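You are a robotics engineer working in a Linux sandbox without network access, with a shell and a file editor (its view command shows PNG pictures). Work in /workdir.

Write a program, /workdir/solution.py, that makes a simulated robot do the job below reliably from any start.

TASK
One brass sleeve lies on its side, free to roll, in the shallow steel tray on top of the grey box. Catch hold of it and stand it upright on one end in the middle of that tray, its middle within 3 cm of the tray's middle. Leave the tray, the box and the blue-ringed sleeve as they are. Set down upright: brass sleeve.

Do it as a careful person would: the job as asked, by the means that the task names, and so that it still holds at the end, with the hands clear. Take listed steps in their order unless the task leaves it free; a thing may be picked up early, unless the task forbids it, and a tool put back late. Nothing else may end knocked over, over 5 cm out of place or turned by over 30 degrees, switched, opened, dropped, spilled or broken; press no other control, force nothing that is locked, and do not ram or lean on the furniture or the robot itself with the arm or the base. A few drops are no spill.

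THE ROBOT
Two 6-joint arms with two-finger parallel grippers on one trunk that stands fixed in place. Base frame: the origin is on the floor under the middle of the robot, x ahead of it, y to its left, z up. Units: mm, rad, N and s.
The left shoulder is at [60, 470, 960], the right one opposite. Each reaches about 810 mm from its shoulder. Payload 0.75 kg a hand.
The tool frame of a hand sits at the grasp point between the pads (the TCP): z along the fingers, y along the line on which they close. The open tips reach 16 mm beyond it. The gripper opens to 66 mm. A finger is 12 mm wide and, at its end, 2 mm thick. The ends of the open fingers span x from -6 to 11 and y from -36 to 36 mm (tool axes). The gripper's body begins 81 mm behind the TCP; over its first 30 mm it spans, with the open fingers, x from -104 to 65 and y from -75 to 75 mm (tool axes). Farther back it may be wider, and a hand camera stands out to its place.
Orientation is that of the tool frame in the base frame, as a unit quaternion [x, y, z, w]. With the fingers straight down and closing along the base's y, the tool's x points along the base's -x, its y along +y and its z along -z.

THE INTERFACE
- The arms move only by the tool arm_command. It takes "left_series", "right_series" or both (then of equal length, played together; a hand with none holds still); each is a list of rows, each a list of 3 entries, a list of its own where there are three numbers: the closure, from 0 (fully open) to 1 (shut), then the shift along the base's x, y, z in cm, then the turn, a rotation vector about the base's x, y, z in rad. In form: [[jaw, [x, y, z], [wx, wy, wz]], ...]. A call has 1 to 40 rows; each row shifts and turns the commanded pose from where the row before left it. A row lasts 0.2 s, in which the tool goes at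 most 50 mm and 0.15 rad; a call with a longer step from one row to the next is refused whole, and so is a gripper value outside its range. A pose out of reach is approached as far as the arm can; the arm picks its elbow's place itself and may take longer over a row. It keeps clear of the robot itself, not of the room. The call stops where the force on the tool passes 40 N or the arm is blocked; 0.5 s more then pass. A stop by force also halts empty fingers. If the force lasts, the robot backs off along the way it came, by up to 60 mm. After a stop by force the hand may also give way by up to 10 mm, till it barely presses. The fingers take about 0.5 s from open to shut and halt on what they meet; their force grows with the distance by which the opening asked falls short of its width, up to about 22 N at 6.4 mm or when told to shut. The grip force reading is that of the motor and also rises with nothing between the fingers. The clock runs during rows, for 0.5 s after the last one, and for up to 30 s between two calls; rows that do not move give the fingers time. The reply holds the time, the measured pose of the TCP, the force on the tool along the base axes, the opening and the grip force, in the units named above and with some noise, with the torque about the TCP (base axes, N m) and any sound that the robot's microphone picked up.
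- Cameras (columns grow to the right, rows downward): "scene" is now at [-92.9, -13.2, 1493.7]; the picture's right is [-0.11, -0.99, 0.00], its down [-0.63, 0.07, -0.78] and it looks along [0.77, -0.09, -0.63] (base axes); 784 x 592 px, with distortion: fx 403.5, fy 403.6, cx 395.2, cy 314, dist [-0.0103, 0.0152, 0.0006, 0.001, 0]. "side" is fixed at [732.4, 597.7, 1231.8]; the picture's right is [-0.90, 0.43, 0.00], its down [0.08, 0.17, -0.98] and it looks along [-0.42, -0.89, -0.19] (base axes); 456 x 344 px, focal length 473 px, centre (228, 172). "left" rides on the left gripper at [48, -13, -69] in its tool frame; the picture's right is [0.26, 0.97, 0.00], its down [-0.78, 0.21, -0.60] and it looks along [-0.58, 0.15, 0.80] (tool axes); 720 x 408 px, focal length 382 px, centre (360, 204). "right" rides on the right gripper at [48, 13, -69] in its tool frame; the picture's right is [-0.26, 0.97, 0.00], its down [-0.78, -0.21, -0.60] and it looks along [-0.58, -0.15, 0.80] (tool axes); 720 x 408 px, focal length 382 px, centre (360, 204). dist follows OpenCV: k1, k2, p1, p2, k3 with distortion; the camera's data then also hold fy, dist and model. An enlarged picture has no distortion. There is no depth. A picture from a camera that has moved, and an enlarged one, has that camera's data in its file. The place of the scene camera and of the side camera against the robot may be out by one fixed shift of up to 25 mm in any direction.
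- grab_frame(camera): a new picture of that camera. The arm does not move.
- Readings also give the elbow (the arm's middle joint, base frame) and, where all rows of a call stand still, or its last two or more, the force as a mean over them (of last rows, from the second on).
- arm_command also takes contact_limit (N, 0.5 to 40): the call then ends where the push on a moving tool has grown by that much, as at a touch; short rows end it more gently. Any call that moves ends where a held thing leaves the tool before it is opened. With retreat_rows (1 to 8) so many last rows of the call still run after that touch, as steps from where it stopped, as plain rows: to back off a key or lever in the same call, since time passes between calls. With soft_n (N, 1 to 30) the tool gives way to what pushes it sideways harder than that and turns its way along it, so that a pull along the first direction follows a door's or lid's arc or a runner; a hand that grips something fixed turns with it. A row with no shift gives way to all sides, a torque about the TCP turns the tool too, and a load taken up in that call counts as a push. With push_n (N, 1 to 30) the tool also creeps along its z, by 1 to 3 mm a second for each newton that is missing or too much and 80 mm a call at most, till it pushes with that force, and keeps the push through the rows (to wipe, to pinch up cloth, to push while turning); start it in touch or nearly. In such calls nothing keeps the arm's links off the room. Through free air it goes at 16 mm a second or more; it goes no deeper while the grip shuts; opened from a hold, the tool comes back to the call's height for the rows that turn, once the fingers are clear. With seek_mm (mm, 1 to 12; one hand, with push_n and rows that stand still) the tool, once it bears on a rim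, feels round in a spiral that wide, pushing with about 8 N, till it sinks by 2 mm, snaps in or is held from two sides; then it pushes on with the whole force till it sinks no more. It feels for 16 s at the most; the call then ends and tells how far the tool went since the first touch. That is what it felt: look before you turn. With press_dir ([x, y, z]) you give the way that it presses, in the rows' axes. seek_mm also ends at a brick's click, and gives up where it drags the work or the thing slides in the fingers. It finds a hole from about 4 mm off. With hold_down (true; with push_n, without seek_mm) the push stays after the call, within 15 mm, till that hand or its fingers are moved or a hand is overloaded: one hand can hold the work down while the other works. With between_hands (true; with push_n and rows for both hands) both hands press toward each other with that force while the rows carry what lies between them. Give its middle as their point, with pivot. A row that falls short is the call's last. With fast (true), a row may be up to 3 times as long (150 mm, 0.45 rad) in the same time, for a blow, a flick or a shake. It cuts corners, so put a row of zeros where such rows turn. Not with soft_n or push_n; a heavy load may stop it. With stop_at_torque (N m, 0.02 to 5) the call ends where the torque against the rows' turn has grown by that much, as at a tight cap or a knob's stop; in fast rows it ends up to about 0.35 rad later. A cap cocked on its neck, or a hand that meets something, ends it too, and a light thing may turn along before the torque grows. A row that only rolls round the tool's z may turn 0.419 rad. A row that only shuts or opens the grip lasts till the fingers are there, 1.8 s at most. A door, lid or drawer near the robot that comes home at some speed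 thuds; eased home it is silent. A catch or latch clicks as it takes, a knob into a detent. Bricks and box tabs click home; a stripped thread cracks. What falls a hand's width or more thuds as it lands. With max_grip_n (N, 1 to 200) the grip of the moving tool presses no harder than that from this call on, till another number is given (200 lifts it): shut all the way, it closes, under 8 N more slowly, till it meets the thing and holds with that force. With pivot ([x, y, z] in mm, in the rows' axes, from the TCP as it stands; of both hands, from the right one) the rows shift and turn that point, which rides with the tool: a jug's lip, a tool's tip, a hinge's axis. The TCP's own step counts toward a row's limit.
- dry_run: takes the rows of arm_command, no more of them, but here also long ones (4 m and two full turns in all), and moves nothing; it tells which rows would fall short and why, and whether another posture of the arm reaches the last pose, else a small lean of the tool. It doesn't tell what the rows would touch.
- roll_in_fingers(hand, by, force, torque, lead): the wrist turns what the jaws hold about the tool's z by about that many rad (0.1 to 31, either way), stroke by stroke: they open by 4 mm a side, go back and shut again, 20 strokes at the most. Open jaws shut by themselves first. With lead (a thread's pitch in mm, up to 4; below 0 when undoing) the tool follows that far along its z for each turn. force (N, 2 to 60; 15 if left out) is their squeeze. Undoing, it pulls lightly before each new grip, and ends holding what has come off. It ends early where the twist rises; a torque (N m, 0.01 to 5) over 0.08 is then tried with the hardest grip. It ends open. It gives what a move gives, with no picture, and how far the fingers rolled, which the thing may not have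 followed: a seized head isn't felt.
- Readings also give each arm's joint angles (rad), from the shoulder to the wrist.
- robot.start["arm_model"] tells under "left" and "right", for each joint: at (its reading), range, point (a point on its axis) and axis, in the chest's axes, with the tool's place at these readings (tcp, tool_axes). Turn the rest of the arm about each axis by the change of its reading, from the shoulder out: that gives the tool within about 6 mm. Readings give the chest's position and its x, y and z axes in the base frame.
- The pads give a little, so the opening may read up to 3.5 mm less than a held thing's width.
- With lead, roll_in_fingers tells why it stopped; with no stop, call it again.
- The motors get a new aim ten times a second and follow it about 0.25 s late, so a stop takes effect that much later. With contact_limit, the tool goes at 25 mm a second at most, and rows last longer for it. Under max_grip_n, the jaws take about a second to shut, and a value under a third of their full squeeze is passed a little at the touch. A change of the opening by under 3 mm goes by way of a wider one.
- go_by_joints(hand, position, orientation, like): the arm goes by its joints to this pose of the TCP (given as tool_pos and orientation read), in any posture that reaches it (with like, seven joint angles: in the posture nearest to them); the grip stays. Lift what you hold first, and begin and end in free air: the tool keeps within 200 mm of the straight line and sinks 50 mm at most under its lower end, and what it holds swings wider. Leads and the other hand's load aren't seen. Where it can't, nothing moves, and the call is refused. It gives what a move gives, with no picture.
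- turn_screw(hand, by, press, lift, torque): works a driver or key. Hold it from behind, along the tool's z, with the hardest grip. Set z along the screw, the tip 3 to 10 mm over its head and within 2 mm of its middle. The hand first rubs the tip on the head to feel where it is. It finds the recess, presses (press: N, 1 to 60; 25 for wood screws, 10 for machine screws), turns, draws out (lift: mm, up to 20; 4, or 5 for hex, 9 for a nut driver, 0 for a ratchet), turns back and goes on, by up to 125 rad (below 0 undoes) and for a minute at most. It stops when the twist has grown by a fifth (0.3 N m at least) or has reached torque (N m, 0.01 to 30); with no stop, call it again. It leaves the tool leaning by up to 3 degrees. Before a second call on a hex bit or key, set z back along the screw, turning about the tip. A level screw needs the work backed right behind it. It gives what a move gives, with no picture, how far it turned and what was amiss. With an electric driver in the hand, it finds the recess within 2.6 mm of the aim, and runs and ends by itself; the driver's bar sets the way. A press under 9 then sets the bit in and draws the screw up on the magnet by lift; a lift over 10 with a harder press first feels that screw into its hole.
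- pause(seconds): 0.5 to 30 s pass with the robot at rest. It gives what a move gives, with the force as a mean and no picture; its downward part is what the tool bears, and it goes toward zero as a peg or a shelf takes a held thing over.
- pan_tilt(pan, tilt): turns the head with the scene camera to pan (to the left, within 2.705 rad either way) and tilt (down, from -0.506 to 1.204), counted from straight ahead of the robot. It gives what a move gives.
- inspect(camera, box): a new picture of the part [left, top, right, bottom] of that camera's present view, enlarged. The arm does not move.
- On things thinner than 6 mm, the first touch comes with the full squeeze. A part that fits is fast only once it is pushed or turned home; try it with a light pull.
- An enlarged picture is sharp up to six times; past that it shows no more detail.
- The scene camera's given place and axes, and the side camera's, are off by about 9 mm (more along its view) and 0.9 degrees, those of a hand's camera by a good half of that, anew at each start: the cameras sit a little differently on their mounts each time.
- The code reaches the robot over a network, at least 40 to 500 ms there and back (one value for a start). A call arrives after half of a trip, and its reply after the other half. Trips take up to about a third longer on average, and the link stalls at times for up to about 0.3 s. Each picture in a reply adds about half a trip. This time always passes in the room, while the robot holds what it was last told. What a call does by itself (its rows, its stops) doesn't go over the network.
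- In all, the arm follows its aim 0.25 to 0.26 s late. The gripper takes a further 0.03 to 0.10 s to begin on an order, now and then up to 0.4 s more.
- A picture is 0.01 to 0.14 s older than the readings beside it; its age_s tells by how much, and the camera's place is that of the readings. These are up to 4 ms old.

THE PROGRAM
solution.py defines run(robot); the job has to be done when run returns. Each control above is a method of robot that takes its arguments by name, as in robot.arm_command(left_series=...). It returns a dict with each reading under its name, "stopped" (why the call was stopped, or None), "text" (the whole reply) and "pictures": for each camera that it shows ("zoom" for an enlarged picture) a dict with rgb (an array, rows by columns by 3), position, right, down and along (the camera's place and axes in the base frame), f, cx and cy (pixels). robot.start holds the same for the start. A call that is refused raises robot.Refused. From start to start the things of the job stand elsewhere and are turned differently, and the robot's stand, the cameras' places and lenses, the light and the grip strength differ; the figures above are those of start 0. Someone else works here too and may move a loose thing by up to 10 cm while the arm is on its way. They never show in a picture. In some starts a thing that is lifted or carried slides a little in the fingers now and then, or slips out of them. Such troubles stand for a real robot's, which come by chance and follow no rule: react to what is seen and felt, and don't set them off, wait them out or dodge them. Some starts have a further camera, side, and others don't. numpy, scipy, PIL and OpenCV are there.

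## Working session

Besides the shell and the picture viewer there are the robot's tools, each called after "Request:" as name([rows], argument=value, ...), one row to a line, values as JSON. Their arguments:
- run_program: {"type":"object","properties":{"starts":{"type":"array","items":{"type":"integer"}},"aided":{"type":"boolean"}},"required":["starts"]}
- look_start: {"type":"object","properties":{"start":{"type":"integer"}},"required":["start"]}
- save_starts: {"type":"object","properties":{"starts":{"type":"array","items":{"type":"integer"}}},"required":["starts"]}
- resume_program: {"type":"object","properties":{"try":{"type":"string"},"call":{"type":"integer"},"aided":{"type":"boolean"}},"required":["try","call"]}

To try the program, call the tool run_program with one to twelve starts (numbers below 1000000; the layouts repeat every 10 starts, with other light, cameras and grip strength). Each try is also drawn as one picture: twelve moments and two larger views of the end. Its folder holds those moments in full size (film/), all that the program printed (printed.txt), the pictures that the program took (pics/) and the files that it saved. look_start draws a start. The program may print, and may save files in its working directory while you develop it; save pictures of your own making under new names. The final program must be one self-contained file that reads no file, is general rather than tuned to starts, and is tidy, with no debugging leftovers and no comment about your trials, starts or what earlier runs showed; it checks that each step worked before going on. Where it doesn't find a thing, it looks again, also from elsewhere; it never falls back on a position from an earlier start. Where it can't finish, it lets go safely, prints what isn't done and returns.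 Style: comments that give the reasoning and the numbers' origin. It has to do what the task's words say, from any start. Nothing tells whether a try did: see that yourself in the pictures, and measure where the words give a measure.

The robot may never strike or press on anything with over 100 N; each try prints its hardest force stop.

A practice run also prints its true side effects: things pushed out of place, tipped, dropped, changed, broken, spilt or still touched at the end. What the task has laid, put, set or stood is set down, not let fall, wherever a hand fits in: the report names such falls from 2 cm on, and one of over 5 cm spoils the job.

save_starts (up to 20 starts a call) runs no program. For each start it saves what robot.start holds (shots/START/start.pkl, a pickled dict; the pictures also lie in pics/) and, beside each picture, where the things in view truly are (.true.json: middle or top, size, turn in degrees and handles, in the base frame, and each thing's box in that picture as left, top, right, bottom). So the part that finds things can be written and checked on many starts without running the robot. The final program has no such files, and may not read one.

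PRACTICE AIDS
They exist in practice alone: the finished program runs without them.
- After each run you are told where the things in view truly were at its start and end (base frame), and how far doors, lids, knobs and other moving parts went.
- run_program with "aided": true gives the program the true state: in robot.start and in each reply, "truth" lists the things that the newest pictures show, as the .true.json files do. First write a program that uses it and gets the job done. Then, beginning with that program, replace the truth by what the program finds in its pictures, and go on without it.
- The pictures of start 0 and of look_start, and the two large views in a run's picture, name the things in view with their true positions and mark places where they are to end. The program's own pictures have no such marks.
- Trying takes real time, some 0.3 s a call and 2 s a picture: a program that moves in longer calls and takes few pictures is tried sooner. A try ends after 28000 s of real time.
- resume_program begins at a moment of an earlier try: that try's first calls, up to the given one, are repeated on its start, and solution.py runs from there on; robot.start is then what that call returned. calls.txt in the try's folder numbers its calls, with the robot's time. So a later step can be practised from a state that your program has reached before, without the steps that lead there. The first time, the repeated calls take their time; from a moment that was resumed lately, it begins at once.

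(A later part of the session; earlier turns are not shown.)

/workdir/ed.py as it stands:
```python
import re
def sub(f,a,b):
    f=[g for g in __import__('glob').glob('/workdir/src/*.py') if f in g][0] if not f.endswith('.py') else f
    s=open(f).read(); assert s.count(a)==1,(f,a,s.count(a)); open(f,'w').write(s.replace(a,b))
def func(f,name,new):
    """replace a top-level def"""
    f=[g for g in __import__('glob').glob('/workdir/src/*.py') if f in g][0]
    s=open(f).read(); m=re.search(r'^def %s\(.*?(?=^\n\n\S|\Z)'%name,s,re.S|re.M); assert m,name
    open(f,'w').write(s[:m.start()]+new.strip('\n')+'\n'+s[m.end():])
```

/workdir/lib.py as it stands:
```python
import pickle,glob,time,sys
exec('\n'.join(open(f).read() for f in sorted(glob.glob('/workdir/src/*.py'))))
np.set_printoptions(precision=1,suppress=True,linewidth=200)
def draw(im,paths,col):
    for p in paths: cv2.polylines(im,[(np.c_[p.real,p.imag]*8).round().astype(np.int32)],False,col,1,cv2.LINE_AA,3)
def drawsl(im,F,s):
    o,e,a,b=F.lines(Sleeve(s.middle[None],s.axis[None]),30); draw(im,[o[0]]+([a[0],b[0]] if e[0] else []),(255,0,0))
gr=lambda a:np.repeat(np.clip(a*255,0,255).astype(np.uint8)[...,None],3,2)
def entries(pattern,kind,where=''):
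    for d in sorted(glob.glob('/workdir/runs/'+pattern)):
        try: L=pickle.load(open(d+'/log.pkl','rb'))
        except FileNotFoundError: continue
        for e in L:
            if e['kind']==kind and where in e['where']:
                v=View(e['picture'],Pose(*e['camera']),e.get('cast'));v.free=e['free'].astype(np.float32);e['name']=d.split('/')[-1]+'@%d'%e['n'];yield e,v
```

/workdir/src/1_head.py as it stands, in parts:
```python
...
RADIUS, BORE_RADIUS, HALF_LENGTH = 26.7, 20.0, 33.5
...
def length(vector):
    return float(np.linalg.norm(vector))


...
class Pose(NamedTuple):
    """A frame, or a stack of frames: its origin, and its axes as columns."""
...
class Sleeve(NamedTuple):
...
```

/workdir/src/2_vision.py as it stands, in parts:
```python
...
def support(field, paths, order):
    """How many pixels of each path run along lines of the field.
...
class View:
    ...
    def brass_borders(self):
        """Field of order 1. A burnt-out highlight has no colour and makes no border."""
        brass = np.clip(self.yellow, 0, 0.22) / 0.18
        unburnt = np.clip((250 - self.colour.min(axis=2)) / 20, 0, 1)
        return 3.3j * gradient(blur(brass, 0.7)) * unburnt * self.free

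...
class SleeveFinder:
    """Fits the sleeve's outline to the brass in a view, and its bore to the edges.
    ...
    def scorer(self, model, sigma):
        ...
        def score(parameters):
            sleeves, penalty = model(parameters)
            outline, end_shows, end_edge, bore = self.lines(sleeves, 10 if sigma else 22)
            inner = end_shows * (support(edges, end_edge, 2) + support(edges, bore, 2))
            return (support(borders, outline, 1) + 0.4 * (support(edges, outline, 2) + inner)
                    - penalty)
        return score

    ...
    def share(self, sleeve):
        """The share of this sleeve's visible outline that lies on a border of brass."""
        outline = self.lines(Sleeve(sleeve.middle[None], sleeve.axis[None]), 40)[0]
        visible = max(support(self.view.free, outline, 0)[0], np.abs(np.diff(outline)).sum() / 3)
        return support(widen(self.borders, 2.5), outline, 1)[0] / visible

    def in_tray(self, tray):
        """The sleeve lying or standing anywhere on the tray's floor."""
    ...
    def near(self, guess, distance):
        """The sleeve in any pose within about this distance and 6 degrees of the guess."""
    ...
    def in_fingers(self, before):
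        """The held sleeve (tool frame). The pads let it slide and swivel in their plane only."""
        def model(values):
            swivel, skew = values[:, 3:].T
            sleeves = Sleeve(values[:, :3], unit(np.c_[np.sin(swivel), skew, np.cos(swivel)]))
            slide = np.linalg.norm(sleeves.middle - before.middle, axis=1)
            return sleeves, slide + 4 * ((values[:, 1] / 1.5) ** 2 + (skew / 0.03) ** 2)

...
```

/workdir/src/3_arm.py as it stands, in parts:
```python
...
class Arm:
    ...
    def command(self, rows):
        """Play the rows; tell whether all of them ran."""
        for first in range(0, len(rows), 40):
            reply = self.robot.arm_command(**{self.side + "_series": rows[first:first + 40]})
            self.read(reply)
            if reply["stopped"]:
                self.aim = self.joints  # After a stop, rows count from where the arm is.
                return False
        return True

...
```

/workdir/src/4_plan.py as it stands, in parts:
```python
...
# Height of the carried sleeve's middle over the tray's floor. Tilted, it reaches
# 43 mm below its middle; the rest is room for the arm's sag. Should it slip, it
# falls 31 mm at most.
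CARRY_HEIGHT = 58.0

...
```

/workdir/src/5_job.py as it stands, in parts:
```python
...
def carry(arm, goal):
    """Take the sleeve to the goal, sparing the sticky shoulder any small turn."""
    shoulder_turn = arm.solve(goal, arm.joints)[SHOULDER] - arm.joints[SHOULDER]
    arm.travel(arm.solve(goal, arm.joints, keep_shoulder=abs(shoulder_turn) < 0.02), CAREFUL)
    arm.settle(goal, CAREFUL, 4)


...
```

View /workdir/pics/wb.png

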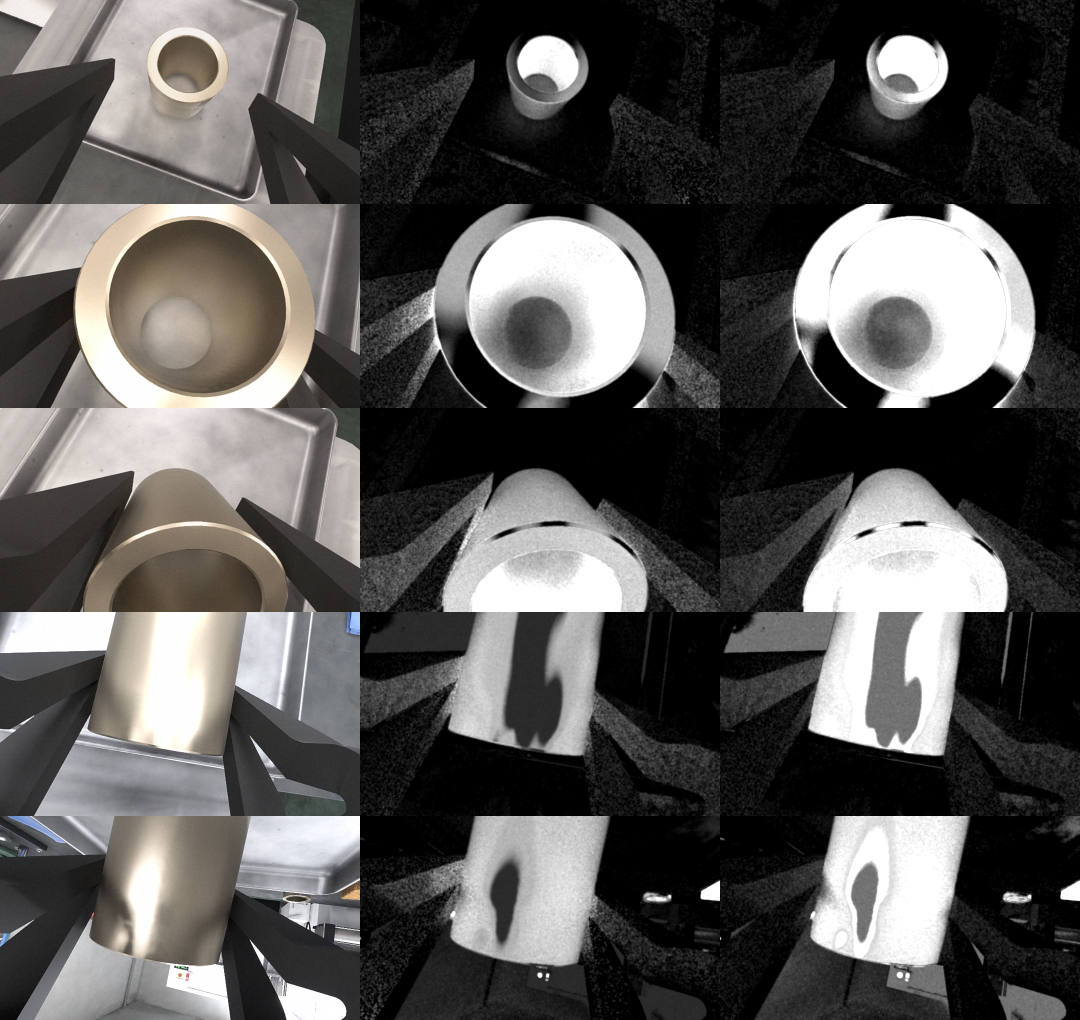

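```bash
cd /workdir && python - <<'E'
from ed import *
sub('vision','''            inner = end_shows * (support(edges, end_edge, 2) + support(edges, bore, 2))
            return (support(borders, outline, 1) + 0.4 * (support(edges, outline, 2) + inner)
                    - penalty)
''','''            # Plain edges are everywhere and count less. The bore, which mirrors
            # itself, is yellower than the end around it and so has a border too.
            outer, inner = (support(borders, line, 1) + 0.4 * support(edges, line, 2)
                            for line in (outline, bore))
            return outer + end_shows * (inner + 0.4 * support(edges, end_edge, 2)) - penalty
''')
sub('vision','''        """Field of order 1. A burnt-out highlight has no colour and makes no border."""
        brass = np.clip(self.yellow, 0, 0.22) / 0.18
''','''        """Field of order 1. Dark parts and burnt-out highlights have no sure colour."""
        lit = np.clip((self.colour.mean(axis=2) - 10) / 55, 0, 1)
        brass = np.clip(self.yellow * lit, 0, 0.19) / 0.16
''')
sub('vision','''            slide = np.linalg.norm(sleeves.middle - before.middle, axis=1)
''','''            slide = (np.linalg.norm(sleeves.middle - before.middle, axis=1)
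                     + 2 * HALF_LENGTH * np.linalg.norm(np.cross(sleeves.axis, before.axis), axis=1))
''')
sub('arm','''                self.aim = self.joints  # After a stop, rows count from where the arm is.
''','''                # After a stop, rows count from where the arm is.
                self.aim, self.lead = self.joints, np.zeros(6)
''')
sub('plan','''# 43 mm below its middle; the rest is room for the arm's sag. Should it slip, it
# falls 31 mm at most.
CARRY_HEIGHT = 58.0''','''# 43 mm below its middle; the rest is room for the arm's sag. Should it slip, it
# falls less than 4 cm.
CARRY_HEIGHT = 63.0''')
sub('job','abs(shoulder_turn) < 0.02','abs(shoulder_turn) < 0.04')
E
cat > t_fit.py <<'E'
from lib import *
import os
os.makedirs('pics/f',exist_ok=True)
kind=sys.argv[1]; sh=[]
for e,v in entries(sys.argv[2],kind):
    F=SleeveFinder(v); old=Sleeve(*e['res'])
    if kind=='near':
        g=Sleeve(*e['arg']); s=F.near(g,22 if 'look_over' in e['where'] else 8)
    elif kind=='in_fingers': s=F.in_fingers(Sleeve(*e['arg']))
    else: s=F.in_tray(Pose(*e['arg']))
    d=length(s.middle-old.middle); a=np.degrees(np.arccos(min(abs(s.axis@old.axis),1))); sh.append(F.share(s))
    if d>3 or a>4 or sh[-1]<.38:
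        t=np.array(e['truth']['brass sleeve']['centre'])
        print(e['name'],'d %.0f a %.0f share %.2f (old %.2f)'%(d,a,sh[-1],F.share(old)),*((old.middle-t,s.middle-t) if kind!='in_fingers' else (old.middle,s.middle)))
        im=np.array(e['picture']['rgb']); drawsl(im,F,s); cv2.imwrite('pics/f/%s_%s.jpg'%(kind,e['name']),im[...,::-1])
print(kind,len(sh),np.percentile(sh,[0,2,10,50,90]).round(2).tolist())
E
(python t_fit.py near '01[45]*' > o1.txt &  python t_fit.py in_fingers '01[2345]*' > o2.txt; python t_fit.py in_tray '01[45]*' > o3.txt; wait); cat o1.txt o2.txt o3.txt
```

```text
014_start35@8 d 5 a 5 share 0.57 (old 0.65) [12.7 -1.2 -1. ] [10.1  0.5  2.4]
014_start36@60 d 0 a 1 share 0.37 (old 0.39) [ 2.9 -2.6 -5.7] [ 3.1 -2.8 -5.9]
014_start37@12 d 1 a 4 share 0.70 (old 0.67) [1.6 4.3 4.8] [1.5 4.2 4.3]
015_start10@59 d 18 a 3 share 0.36 (old 0.46) [ -0.9  -5.9 -25.5] [-6.7 -0.3 -9.1]
015_start10@63 d 5 a 9 share 0.35 (old 0.47) [-0.1 -6.4 -6.4] [ 1.8 -2.2 -5.8]
015_start10@65 d 18 a 4 share 0.33 (old 0.41) [ 2.7 -8.5 -9.2] [6.3 0.9 5.9]
015_start10@68 d 14 a 4 share 0.46 (old 0.41) [-1.7 -1.9 -6.1] [3.9 3.5 6.1]
015_start10@71 d 14 a 4 share 0.49 (old 0.44) [-1.7 -4.5 -4.9] [3.1 2.4 6.7]
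015_start10@74 d 11 a 6 share 0.54 (old 0.38) [-2.1  1.2 -4.3] [1.9 3.8 5.9]
015_start10@76 d 12 a 4 share 0.58 (old 0.39) [-1.1 -0.2 -4.9] [3.3 4.2 5.6]
015_start10@79 d 3 a 5 share 0.43 (old 0.39) [-0.7  3.4  3.8] [1.2 4.7 5. ]
015_start29@54 d 1 a 4 share 0.64 (old 0.64) [-1.6  7.4 -0.9] [-1.4  7.8 -0.3]
015_start34@94 d 9 a 6 share 0.33 (old 0.57) [  4.9   5.9 -17.3] [ 2.9  6.7 -8.5]
015_start34@98 d 0 a 0 share 0.37 (old 0.37) [-3.7  4.2 -3.8] [-3.6  4.3 -3.6]
015_start34@100 d 18 a 6 share 0.33 (old 0.48) [ -9.1   0.7 -20.6] [-6.1  5.3 -3.6]
015_start34@102 d 15 a 6 share 0.34 (old 0.41) [ -7.5   0.5 -19.4] [-5.2  4.6 -4.7]
015_start34@105 d 11 a 5 share 0.40 (old 0.39) [ -4.7   1.9 -12.4] [-1.8  4.4 -2.3]
015_start34@108 d 12 a 10 share 0.40 (old 0.39) [ -4.6   3.6 -15.7] [-3.4  4.4 -3.5]
015_start34@111 d 8 a 9 share 0.46 (old 0.36) [-4.6  5.  -9.6] [-1.3  4.2 -2.6]
015_start34@114 d 9 a 8 share 0.41 (old 0.37) [ -6.    3.7 -12.2] [-2.1  3.8 -3.8]
015_start34@115 d 11 a 6 share 0.44 (old 0.38) [ -7.7   1.7 -12.8] [-2.   3.7 -4. ]
015_start34@120 d 15 a 2 share 0.49 (old 0.48) [ -0.9  -1.7 -18.6] [-0.3  3.6 -4.4]
015_start34@125 d 14 a 8 share 0.28 (old 0.44) [ -0.1  -2.  -14.4] [ 0.1  4.7 -2.5]
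015_start34@127 d 14 a 2 share 0.39 (old 0.48) [ -0.3  -1.3 -16. ] [ 1.8  3.4 -3. ]
015_start36@57 d 0 a 0 share 0.37 (old 0.38) [ 3.1 -1.7 -6.2] [ 3.  -1.8 -6.4]
near 189 [0.28, 0.34, 0.44, 0.62, 0.69]
012_start9@29 d 5 a 10 share 0.35 (old 0.48) [24.   0.5  0.8] [24.5  0.5  5.7]
013_start29@26 d 2 a 1 share 0.05 (old 0.13) [ 6.1 -0.3 16.9] [ 7.2 -0.1 15.3]
014_start36@74 d 2 a 6 share 0.47 (old 0.50) [-8.7 -0.1 10.9] [-7.4 -1.2 12.1]
015_start10@85 d 3 a 8 share 0.54 (old 0.50) [-14.3   0.5   7.3] [-17.    0.3   5.7]
015_start10@88 d 14 a 22 share 0.46 (old 0.20) [-13.9  -0.   -7.3] [-16.3   0.5   6.3]
015_start34@131 d 0 a 0 share 0.29 (old 0.29) [-14.1   0.1  -2.1] [-14.    0.1  -2.1]
015_start34@133 d 7 a 3 share 0.32 (old 0.30) [-13.9   0.   -2.4] [-17.7   0.9   3.4]
015_start36@71 d 2 a 4 share 0.48 (old 0.51) [-10.8  -0.    9.5] [-10.   -1.2   9.9]
015_start36@73 d 2 a 4 share 0.35 (old 0.52) [-10.4  -0.2  10.5] [-8.4 -0.4 11.1]
in_fingers 84 [0.05, 0.31, 0.46, 0.59, 0.71]
014_start37@50 d 38 a 90 share 0.04 (old 0.11) [ 391.6  161.7 -158.5] [ 355.4  153.3 -151.8]
in_tray 61 [0.04, 0.46, 0.49, 0.56, 0.61]
```

```bash
cd /workdir && ls && wc -l src/* && cat src/1_head.py src/2_vision.py
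```

```text
ana.py
build.py
dev.py
ed.py
exp1.py
f_cfg.py
f_move.py
f_slip.py
kin.py
lib.py
mont.py
near_cases.pkl
o1.txt
o2.txt
o3.txt
pics
runs
sh.sh
short.py
shots
solution.py
src
src_old
start0
summ.py
t_blob.py
t_col.py
t_cov.py
t_cov2.py
t_dep.py
t_finger.py
t_fit.py
t_near.py
t_near2.py
t_near3.py
t_plan.py
t_ridge.py
t_tray.py
t_tray2.py
t_tray3.py
t_vis.py
t_wb.py
tab.py
  142 src/1_head.py
  345 src/2_vision.py
  192 src/3_arm.py
  156 src/4_plan.py
  241 src/5_job.py
 1076 total
"""Stand the brass sleeve upright in the middle of the steel tray.

The arms cannot reach the tray with the fingers straight down, and a level hand
would lie on the tray's rim. So the hand grips the lying sleeve across its
diameter with the fingers sloping at about 45 degrees: half a turn of the wrist
then brings the sleeve upright, with the fingers at the same slope.

The head camera finds tray and sleeve and judges the result. All that needs
millimetres is measured by the hand's camera against the fingertips and the
tray's rim, since neither the cameras' mounts nor the arm's readings are exact.

Units are mm and rad. Points in a picture are complex: column + 1j * row.
"""
import itertools
from typing import NamedTuple

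import cv2
import numpy as np
from scipy.optimize import least_squares
from scipy.spatial.transform import Rotation

UP = np.array([0.0, 0.0, 1.0])
LEVEL = np.array([1.0, 1.0, 0.0])
DEGREE = np.pi / 180

# The sleeve measures 53.4 x 67 mm and has a bore of 40 mm.
RADIUS, BORE_RADIUS, HALF_LENGTH = 26.7, 20.0, 33.5

# The tray measures 190 x 215 mm outside. These give the middle line of its rim,
# from the middle of its floor.
RIM_HALF = np.array([94.0, 106.5])
RIM_HEIGHT = 18.0

# From the gripper's data: the full opening, and the tips' reach beyond the TCP.
OPEN_GAP, TIP_Z = 66.0, 16.0


class Setback(Exception):
    """A step has not worked; the job goes on from a fresh look."""


# ---------------------------------------------------------------- geometry

def length(vector):
    return float(np.linalg.norm(vector))


def unit(vectors):
    return vectors / np.maximum(np.linalg.norm(vectors, axis=-1, keepdims=True), 1e-9)


def rotation(vectors):
    return Rotation.from_rotvec(vectors).as_matrix()


def rotation_vector(matrix):
    return Rotation.from_matrix(matrix).as_rotvec()


class Pose(NamedTuple):
    """A frame, or a stack of frames: its origin, and its axes as columns."""
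    place: np.ndarray
    axes: np.ndarray

    def carry(self, points):
        """Where points that are given in this frame lie."""
        return points @ np.swapaxes(self.axes, -1, -2) + self.place[..., None, :]

    def outward(self, thing):
        """A pose or sleeve that is given in this frame, as seen from outside."""
        return type(thing)(self.place + self.axes @ thing[0], self.axes @ thing[1])

    def inward(self, thing):
        """A pose or sleeve as seen from this frame."""
        return type(thing)(self.axes.T @ (thing[0] - self.place), self.axes.T @ thing[1])

    def shifted(self, shift):
        return Pose(self.place + shift, self.axes)

    def pick(self, index):
        return Pose(self.place[index], self.axes[index])


class Sleeve(NamedTuple):
    middle: np.ndarray
    axis: np.ndarray

    @property
    def tilt(self):
        return np.arccos(min(abs(self.axis[2]), 1))

    @property
    def upright(self):
        return self.tilt < 45 * DEGREE

    @property
    def bottom(self):
        """Height of its lowest point."""
        return self.middle[2] - HALF_LENGTH * np.cos(self.tilt) - RADIUS * np.sin(self.tilt)


def finger_section(gap, side, back):
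    """Corners of a finger's cross-section, `back` mm behind its tip (tool frame).

    They come as inner -x, inner +x, outer +x, outer -x. The taper is that of
    the fingers' outline in the hand cameras' pictures.
    """
    half_width = 5.0 + 0.26 * back
    inner, outer = gap / 2 + 0.06 * back, gap / 2 + 2.2 + 0.32 * back
    corners = (-half_width, inner), (half_width, inner), (half_width, outer), (-half_width, outer)
    return np.array([[x, side * y, TIP_Z - back] for x, y in corners])


def finger(gap, side):
    return np.vstack([finger_section(gap, side, back) for back in range(0, 71, 5)])


def rounded_rectangle(half, corner, height):
    """A closed line of 99 even steps around the tray's middle."""
    points = []
    for quarter, signs in enumerate([(1, 1), (-1, 1), (-1, -1), (1, -1)]):
        for angle in (quarter + np.linspace(0, 1, 5)) * np.pi / 2:
            points.append((half - corner) * signs + corner * np.array([np.cos(angle), np.sin(angle)]))
    points = np.array(points + points[:1])
    run = np.r_[0, np.cumsum(np.linalg.norm(np.diff(points, axis=0), axis=1))]
    even = np.linspace(0, run[-1], 100)
    return np.c_[np.interp(even, run, points[:, 0]), np.interp(even, run, points[:, 1]),
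                 np.full(even.size, height)]


# The tray gleams where its steel bends: along the rim, and along the foot of its walls.
RIM = rounded_rectangle(RIM_HALF, 12, RIM_HEIGHT - 1.5)
FOOT = rounded_rectangle(RIM_HALF - 3, 6, 1.5)

# What of a hand may meet the tray (tool frame): the fingers, open and on the
# sleeve; then the corners of their rails, of the camera and of the housing.
HAND = np.vstack([finger(gap, side) for gap in (OPEN_GAP, 2 * RADIUS) for side in (1, -1)]
                 + [[x, side * y, z] for side in (1, -1) for x, y, z in (
                     (30, 75, -81), (-30, 75, -81), (58, 25, -61), (68, 25, -79),
                     (-105, 21, -96), (-117, 21, -122))])


# ------------------------------------------------------------------ seeing
# Each thing is found by moving a model of it until the model's lines lie on
# lines of the picture. A "field" holds, for each pixel, a complex number with
# the strength (about 1 at best) and the direction of the line there.

# A fit counts from this share of its model's lines. Faint and burnt-out stretches
# keep a right one to about a half; stray lines give a wrong one under a third.
LEAST_SHARE = 0.3


def blur(image, sigma):
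    if np.iscomplexobj(image):
        return blur(image.real, sigma) + 1j * blur(image.imag, sigma)
    return cv2.GaussianBlur(np.ascontiguousarray(image, np.float32), (0, 0), sigma)


def widen(field, sigma):
    """A field whose lines, 3 px wide, are felt from afar with the same strength."""
    return blur(field, sigma) * np.float32(sigma / 1.3) if sigma else field


def dilate(image, size):
    return cv2.dilate(image.astype(np.float32), np.ones((size, size), np.uint8))


def gradient(image):
    down, right = np.gradient(image)
    return right + 1j * down


def sample(image, points):
    """The image at these points (a 2-D array); zero outside the picture."""
    if np.iscomplexobj(image):
        pairs = np.ascontiguousarray(image, np.complex64).view(np.float32)
        return sample(pairs.reshape(*image.shape, 2), points).view(np.complex64)[..., 0]
    return cv2.remap(np.asarray(image, np.float32), points.real.astype(np.float32),
                     points.imag.astype(np.float32), cv2.INTER_LINEAR)


def support(field, paths, order):
    """How many pixels of each path run along lines of the field.

    Order 1 is for borders that have an inside, order 2 for lines that may be
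    run either way (their field holds twice the angle); order 0 ignores direction.
    """
    steps = np.diff(paths.astype(np.complex64), axis=-1)
    lengths = np.abs(steps) + np.float32(1e-6)
    values = sample(field, paths[:, :-1] + steps / 2)
    return ((np.conj(values) * (steps / lengths) ** order).real * lengths).sum(axis=-1)


def grid(*values):
    return np.array(list(itertools.product(*values)), float)


def best_of(score, candidates, count):
    values = np.concatenate([score(candidates[first:first + 2000])
                             for first in range(0, len(candidates), 2000)])
    return candidates[np.argsort(-values)[:count]]


def climb(score, starts, spread):
    """Climb from each start to its summit by an evolution strategy.

    Each cloud of trials takes on the shape of its best steps, so it follows the
    narrow ridges along which, say, distance and tilt make up for each other.
    """
    rounds, brood, parents = 15, 108, 18
    random = np.random.default_rng(0)
    middles = np.array(starts, float)
    count, size = middles.shape
    shapes = np.tile(np.diag(np.square(spread)), (count, 1, 1))
    for _ in range(rounds):
        steps = random.standard_normal((count, brood, size))
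        steps = steps @ np.linalg.cholesky(shapes).swapaxes(1, 2)
        values = score((middles[:, None] + steps).reshape(-1, size)).reshape(count, brood)
        best = np.take_along_axis(steps, np.argsort(-values)[:, :parents, None], axis=1)
        shapes = 0.5 * shapes + 0.55 * best.swapaxes(1, 2) @ best / parents
        middles += best.mean(axis=1)
    return middles


def refine(scores, trials, spread, keep):
    """The best parameters (as one row), found under ever sharper scores.

    `spread` is about the trials' spacing; the best `keep` of them are followed up.
    """
    for score in scores:
        trials = climb(score, best_of(score, trials, keep), spread)
        spread, keep = 0.6 * np.array(spread), max(keep // 2, 2)
    return best_of(scores[-1], trials, 1)


def camera_pose(picture):
    axes = np.array([picture["right"], picture["down"], picture["along"]], float)
    return Pose(np.array(picture["position"], float), axes.T)


class View:
    """A picture, and the pose of its camera in the frame that we measure in."""

    def __init__(self, picture, camera, cast=None):
        self.camera = camera
        self.focal = picture["f"]
        self.centre = picture["cx"] - 0.5 + 1j * (picture["cy"] - 0.5)
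        self.colour = blur(np.asarray(picture["rgb"]), 1.1)
        self.light = np.log(self.colour.mean(axis=2) + 20)
        self.free = np.ones(self.light.shape, np.float32)
        # The log of red and green over blue is about 0.2 on brass and 0 on grey, once
        # the camera's cast is taken off. A wide view is mostly grey: its median is that cast.
        yellow = np.log(self.colour + 8) @ np.array([0.6, 0.4, -1], np.float32)
        usable = (self.colour.max(axis=2) < 245) & (self.light >= np.median(self.light))
        self.cast = np.median(yellow[usable] if usable.any() else yellow) if cast is None else cast
        self.yellow = yellow - self.cast

    def project(self, points):
        local = (points - self.camera.place) @ self.camera.axes
        scale = self.focal / np.maximum(local[..., 2], 5)
        return self.centre + scale * (local[..., 0] + 1j * local[..., 1])

    def ray(self, pixel):
        slope = (pixel - self.centre) / self.focal
        return self.camera.axes @ unit(np.array([slope.real, slope.imag, 1]))

    def hide(self, points):
        """Leave out the part of the picture that a convex body covers."""
        pixels = self.project(points)
        hull = cv2.convexHull(np.c_[pixels.real, pixels.imag].round().astype(np.int32))
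        cv2.fillConvexPoly(self.free, hull, 0)
        cv2.polylines(self.free, [hull], True, 0, 9)

    def brass_borders(self):
        """Field of order 1. Dark parts and burnt-out highlights have no sure colour."""
        lit = np.clip((self.colour.mean(axis=2) - 10) / 55, 0, 1)
        brass = np.clip(self.yellow * lit, 0, 0.19) / 0.16
        unburnt = np.clip((250 - self.colour.min(axis=2)) / 20, 0, 1)
        return 3.3j * gradient(blur(brass, 0.7)) * unburnt * self.free

    def edges(self):
        """Field of order 2, in which a faint edge counts nearly as a strong one."""
        slope = gradient(self.light)
        return -(slope / (dilate(np.abs(slope), 7) + 0.008)) ** 2 * self.free

    def bright_lines(self):
        """Field of order 2: thin lines that are brighter than both their sides."""
        bend = gradient(gradient(blur(self.light, 1.0)))
        twice = bend / (np.abs(bend) + 1e-9)
        across = 4j * np.sqrt(twice)
        rows, columns = np.indices(self.light.shape)
        pixels = columns + 1j * rows
        sides = np.maximum(sample(self.light, pixels + across), sample(self.light, pixels - across))
        height = np.maximum(self.light - sides - 0.005, 0)
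        return twice * height / (dilate(height, 5) + 0.03) * self.free


def fit_camera_shift(view):
    """How far a hand's camera sits off its given place, from the open fingertips.

    The view is in the tool's frame. The mount is off by about 5 mm; its half
    degree of turn comes to under 1 mm at the fingers and is taken up by the shift.
    """
    outlines = np.array([np.r_[finger_section(OPEN_GAP, side, 20)[:1],
                               finger_section(OPEN_GAP, side, 0)[:3],
                               finger_section(OPEN_GAP, side, 20)[2:3]][::side]
                         for side in (1, -1)])
    outlines = np.concatenate([np.linspace(outlines[:, k], outlines[:, k + 1], steps, axis=1)
                               for k, steps in enumerate((10, 8, 2, 10))], axis=1)
    slope = gradient(view.light)
    sharp = 1j * slope / (dilate(np.abs(slope), 9) + 0.03)

    def scorer(field):
        return lambda shifts: sum(support(field, view.project(line - shifts[:, None]), 1)
                                  for line in outlines)

    trials = grid(*[np.arange(-16, 17, 2)] * 3)
    shift = refine([scorer(widen(sharp, sigma)) for sigma in (5, 0)], trials, [1.2] * 3, 6)
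    return shift[0], scorer(sharp)(shift)[0] / np.abs(np.diff(view.project(outlines - shift))).sum()


def fit_tray(view, guess, anchor, shift_doubts, turn_doubts):
    """The tray's pose from its gleaming lines, and the share of the rim that fits.

    The doubts are three shifts, and three turns about the anchor, by each of
    which the guess may well be off.
    """
    sharp = view.bright_lines()
    # The near wall hides its own foot.
    eye = guess.inward(view.camera).place
    hidden = np.cross(np.diff(FOOT, axis=0), eye - FOOT[:-1])[:, 2] < 0
    order = np.roll(np.arange(hidden.size), -np.argmax(hidden))
    foot = FOOT[order[~hidden[order]]]

    def poses(changes):
        turns = rotation(changes[:, 3:] @ turn_doubts)
        return Pose(anchor + changes[:, :3] @ shift_doubts + turns @ (guess.place - anchor),
                    turns @ guess.axes)

    def scorer(field, stride):
        def score(changes):
            trays = poses(changes)
            on_rim, on_foot = (support(field, view.project(trays.carry(line[::stride])), 2)
                               for line in (RIM, foot))
            # Straying by one doubt costs as much as 6 px of line: enough to settle
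            # what the picture leaves open, too little to outweigh what it shows.
            return on_rim + 0.5 * on_foot - 6 * (changes ** 2).sum(axis=1)
        return score

    scores = [scorer(widen(sharp, 4.5), 3), scorer(widen(sharp, 2.2), 1), scorer(sharp, 1)]
    trials = np.random.default_rng(0).standard_normal((60000, 6))
    spread = np.r_[4 / np.linalg.norm(shift_doubts, axis=1), 0.02 / np.linalg.norm(turn_doubts, axis=1)]
    tray = poses(refine(scores, trials, np.minimum(spread, 1), 24))
    rim = view.project(tray.carry(RIM))
    return tray.pick(0), support(sharp, rim, 2)[0] / max(support(view.free, rim, 0)[0], 200)


class SleeveFinder:
    """Fits the sleeve's outline to the brass in a view, and its bore to the edges.

    The bore matters: seen from above at a slant, a standing sleeve and one that
    lies end-on have nearly the same outline.
    """

    def __init__(self, view):
        self.view = view
        self.borders, self.edges = view.brass_borders(), view.edges()

    def lines(self, sleeves, count):
        """Outlines; and of the nearer end: how well it shows, its edge and its bore."""
        to_eye = self.view.camera.place - sleeves.middle
        along = (to_eye * sleeves.axis).sum(axis=1, keepdims=True)
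        across = to_eye - along * sleeves.axis
        axis = np.where(along < 0, -sleeves.axis, sleeves.axis)
        frames = Pose(sleeves.middle,
                      np.stack([unit(across), np.cross(axis, unit(across)), axis], axis=2))

        def drawn(angle, radius, height):
            parts = np.broadcast_arrays(radius * np.cos(angle), radius * np.sin(angle), height)
            return self.view.project(frames.carry(np.stack(parts, axis=-1)))

        # The line of sight grazes the mantle at this angle from its nearest line.
        distance = np.linalg.norm(across, axis=1, keepdims=True)
        graze = np.arccos(RADIUS / np.maximum(distance, RADIUS))
        end_slope = (np.abs(along) - HALF_LENGTH) / np.maximum(distance, 1)
        run = np.linspace(-1, 1, count)
        near_arc = np.where(end_slope > 0, np.pi + (np.pi - graze) * run, -graze * run)
        outline = np.hstack([drawn(graze * run, RADIUS, -HALF_LENGTH),
                             drawn(graze, RADIUS, HALF_LENGTH * run),
                             drawn(near_arc, RADIUS, HALF_LENGTH),
                             drawn(-graze, RADIUS, -HALF_LENGTH * run)])
        bore = drawn(np.linspace(-np.pi, np.pi, 2 * count), BORE_RADIUS, HALF_LENGTH)
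        # Seen nearly edge-on, the end's lines fall together and must not count thrice.
        end_shows = np.clip((end_slope[:, 0] - 0.15) / 0.3, 0, 1)
        return outline, end_shows, drawn(graze * run, RADIUS, HALF_LENGTH), bore

    def scorer(self, model, sigma):
        """Score for the parameters of a model, which gives sleeves and their penalties."""
        borders, edges = widen(self.borders, sigma), widen(self.edges, sigma)

        def score(parameters):
            sleeves, penalty = model(parameters)
            outline, end_shows, end_edge, bore = self.lines(sleeves, 10 if sigma else 22)
            # Plain edges are everywhere and count less. The bore, which mirrors
            # itself, is yellower than the end around it and so has a border too.
            outer, inner = (support(borders, line, 1) + 0.4 * support(edges, line, 2)
                            for line in (outline, bore))
            return outer + end_shows * (inner + 0.4 * support(edges, end_edge, 2)) - penalty
        return score

    def fit(self, model, trials, spread):
        """The model's best sleeve and its score; `spread` is the trials' spacing."""
        distance = length(model(trials)[0].middle.mean(axis=0) - self.view.camera.place)
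        coarse = max(3.0, 2.5 * self.view.focal / distance)
        scores = [self.scorer(model, sigma) for sigma in (coarse, coarse / 2.5, 0)]
        best = refine(scores, trials, spread, 8)
        sleeves = model(best)[0]
        return Sleeve(sleeves.middle[0], sleeves.axis[0]), scores[-1](best)[0]

    def share(self, sleeve):
        """The share of this sleeve's visible outline that lies on a border of brass."""
        outline = self.lines(Sleeve(sleeve.middle[None], sleeve.axis[None]), 40)[0]
        visible = max(support(self.view.free, outline, 0)[0], np.abs(np.diff(outline)).sum() / 3)
        return support(widen(self.borders, 2.5), outline, 1)[0] / visible

    def in_tray(self, tray):
        """The sleeve lying or standing anywhere on the tray's floor."""
        def lying(values):
            x, y, heading = values.T
            middles = tray.carry(np.c_[x, y, np.full_like(x, RADIUS)])
            return Sleeve(middles, np.c_[np.cos(heading), np.sin(heading)] @ tray.axes.T[:2]), 0

        def standing(values):
            middles = tray.carry(np.c_[values, np.full(len(values), HALF_LENGTH)])
            return Sleeve(middles, np.tile(tray.axes[:, 2], (len(values), 1))), 0

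        xs, ys = (np.arange(20 - half, half - 19, 5) for half in RIM_HALF)
        headings = np.arange(0, 180, 15) * DEGREE
        fits = (self.fit(lying, grid(xs, ys, headings), [3, 3, 0.1]),
                self.fit(standing, grid(xs, ys), [3, 3]))
        return max(fits, key=lambda fit: fit[1])[0]

    def near(self, guess, distance):
        """The sleeve in any pose within about this distance and 6 degrees of the guess."""
        doubt = np.array([distance] * 3 + [0.1] * 2)
        sideways = np.linalg.svd(guess.axis[None])[2][1:]

        def model(changes):
            sleeves = Sleeve(guess.middle + changes[:, :3],
                             unit(guess.axis + changes[:, 3:] @ sideways))
            return sleeves, 4 * ((changes / doubt) ** 2).sum(axis=1)

        trials = np.random.default_rng(0).standard_normal((8000, 5)) * doubt
        return self.fit(model, trials, [2, 2, 2, 0.04, 0.04])[0]

    def in_fingers(self, before):
        """The held sleeve (tool frame). The pads let it slide and swivel in their plane only."""
        def model(values):
            swivel, skew = values[:, 3:].T
            sleeves = Sleeve(values[:, :3], unit(np.c_[np.sin(swivel), skew, np.cos(swivel)]))
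            slide = (np.linalg.norm(sleeves.middle - before.middle, axis=1)
                     + 2 * HALF_LENGTH * np.linalg.norm(np.cross(sleeves.axis, before.axis), axis=1))
            return sleeves, slide + 4 * ((values[:, 1] / 1.5) ** 2 + (skew / 0.03) ** 2)

        trials = grid(np.arange(-32, 45, 4), [0], np.arange(-24, 41, 4),
                      np.arange(0, 180, 7.5) * DEGREE, [0])
        return self.fit(model, trials, [2.5, 1, 2.5, 0.07, 0.02])[0]


def brass_patches(view):
    """Rough places of the patches of brass in a wide view, the nearest first."""
    yellow = view.yellow
    # Yellow paint and warning signs reach far over 0.5; dark parts have no sure colour.
    brass = ((yellow > 0.11) & (yellow < 0.5) & (view.colour.mean(axis=2) > 35)).astype(np.uint8)
    # Drop specks, then bridge the highlight that runs along the mantle.
    brass = cv2.morphologyEx(brass, cv2.MORPH_OPEN, np.ones((3, 3), np.uint8))
    brass = cv2.morphologyEx(brass, cv2.MORPH_CLOSE, np.ones((11, 11), np.uint8))
    patches = []
    for contour in cv2.findContours(brass, cv2.RETR_EXTERNAL, cv2.CHAIN_APPROX_SIMPLE)[0]:
        (column, row), sides, _ = cv2.minAreaRect(contour)
        ray = view.ray(column + 1j * row)
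        # However it lies, the sleeve's narrowest width is its diameter. Its
        # flanks mirror the grey tray, which takes a pixel off either side.
        depth = 2 * RADIUS * view.focal / (min(sides) + 2.5)
        if max(sides) < 2.5 * min(sides):
            patches.append(view.camera.place + ray * depth / (ray @ view.camera.axes[:, 2]))
    return sorted(patches, key=lambda place: length(place - view.camera.place))
```

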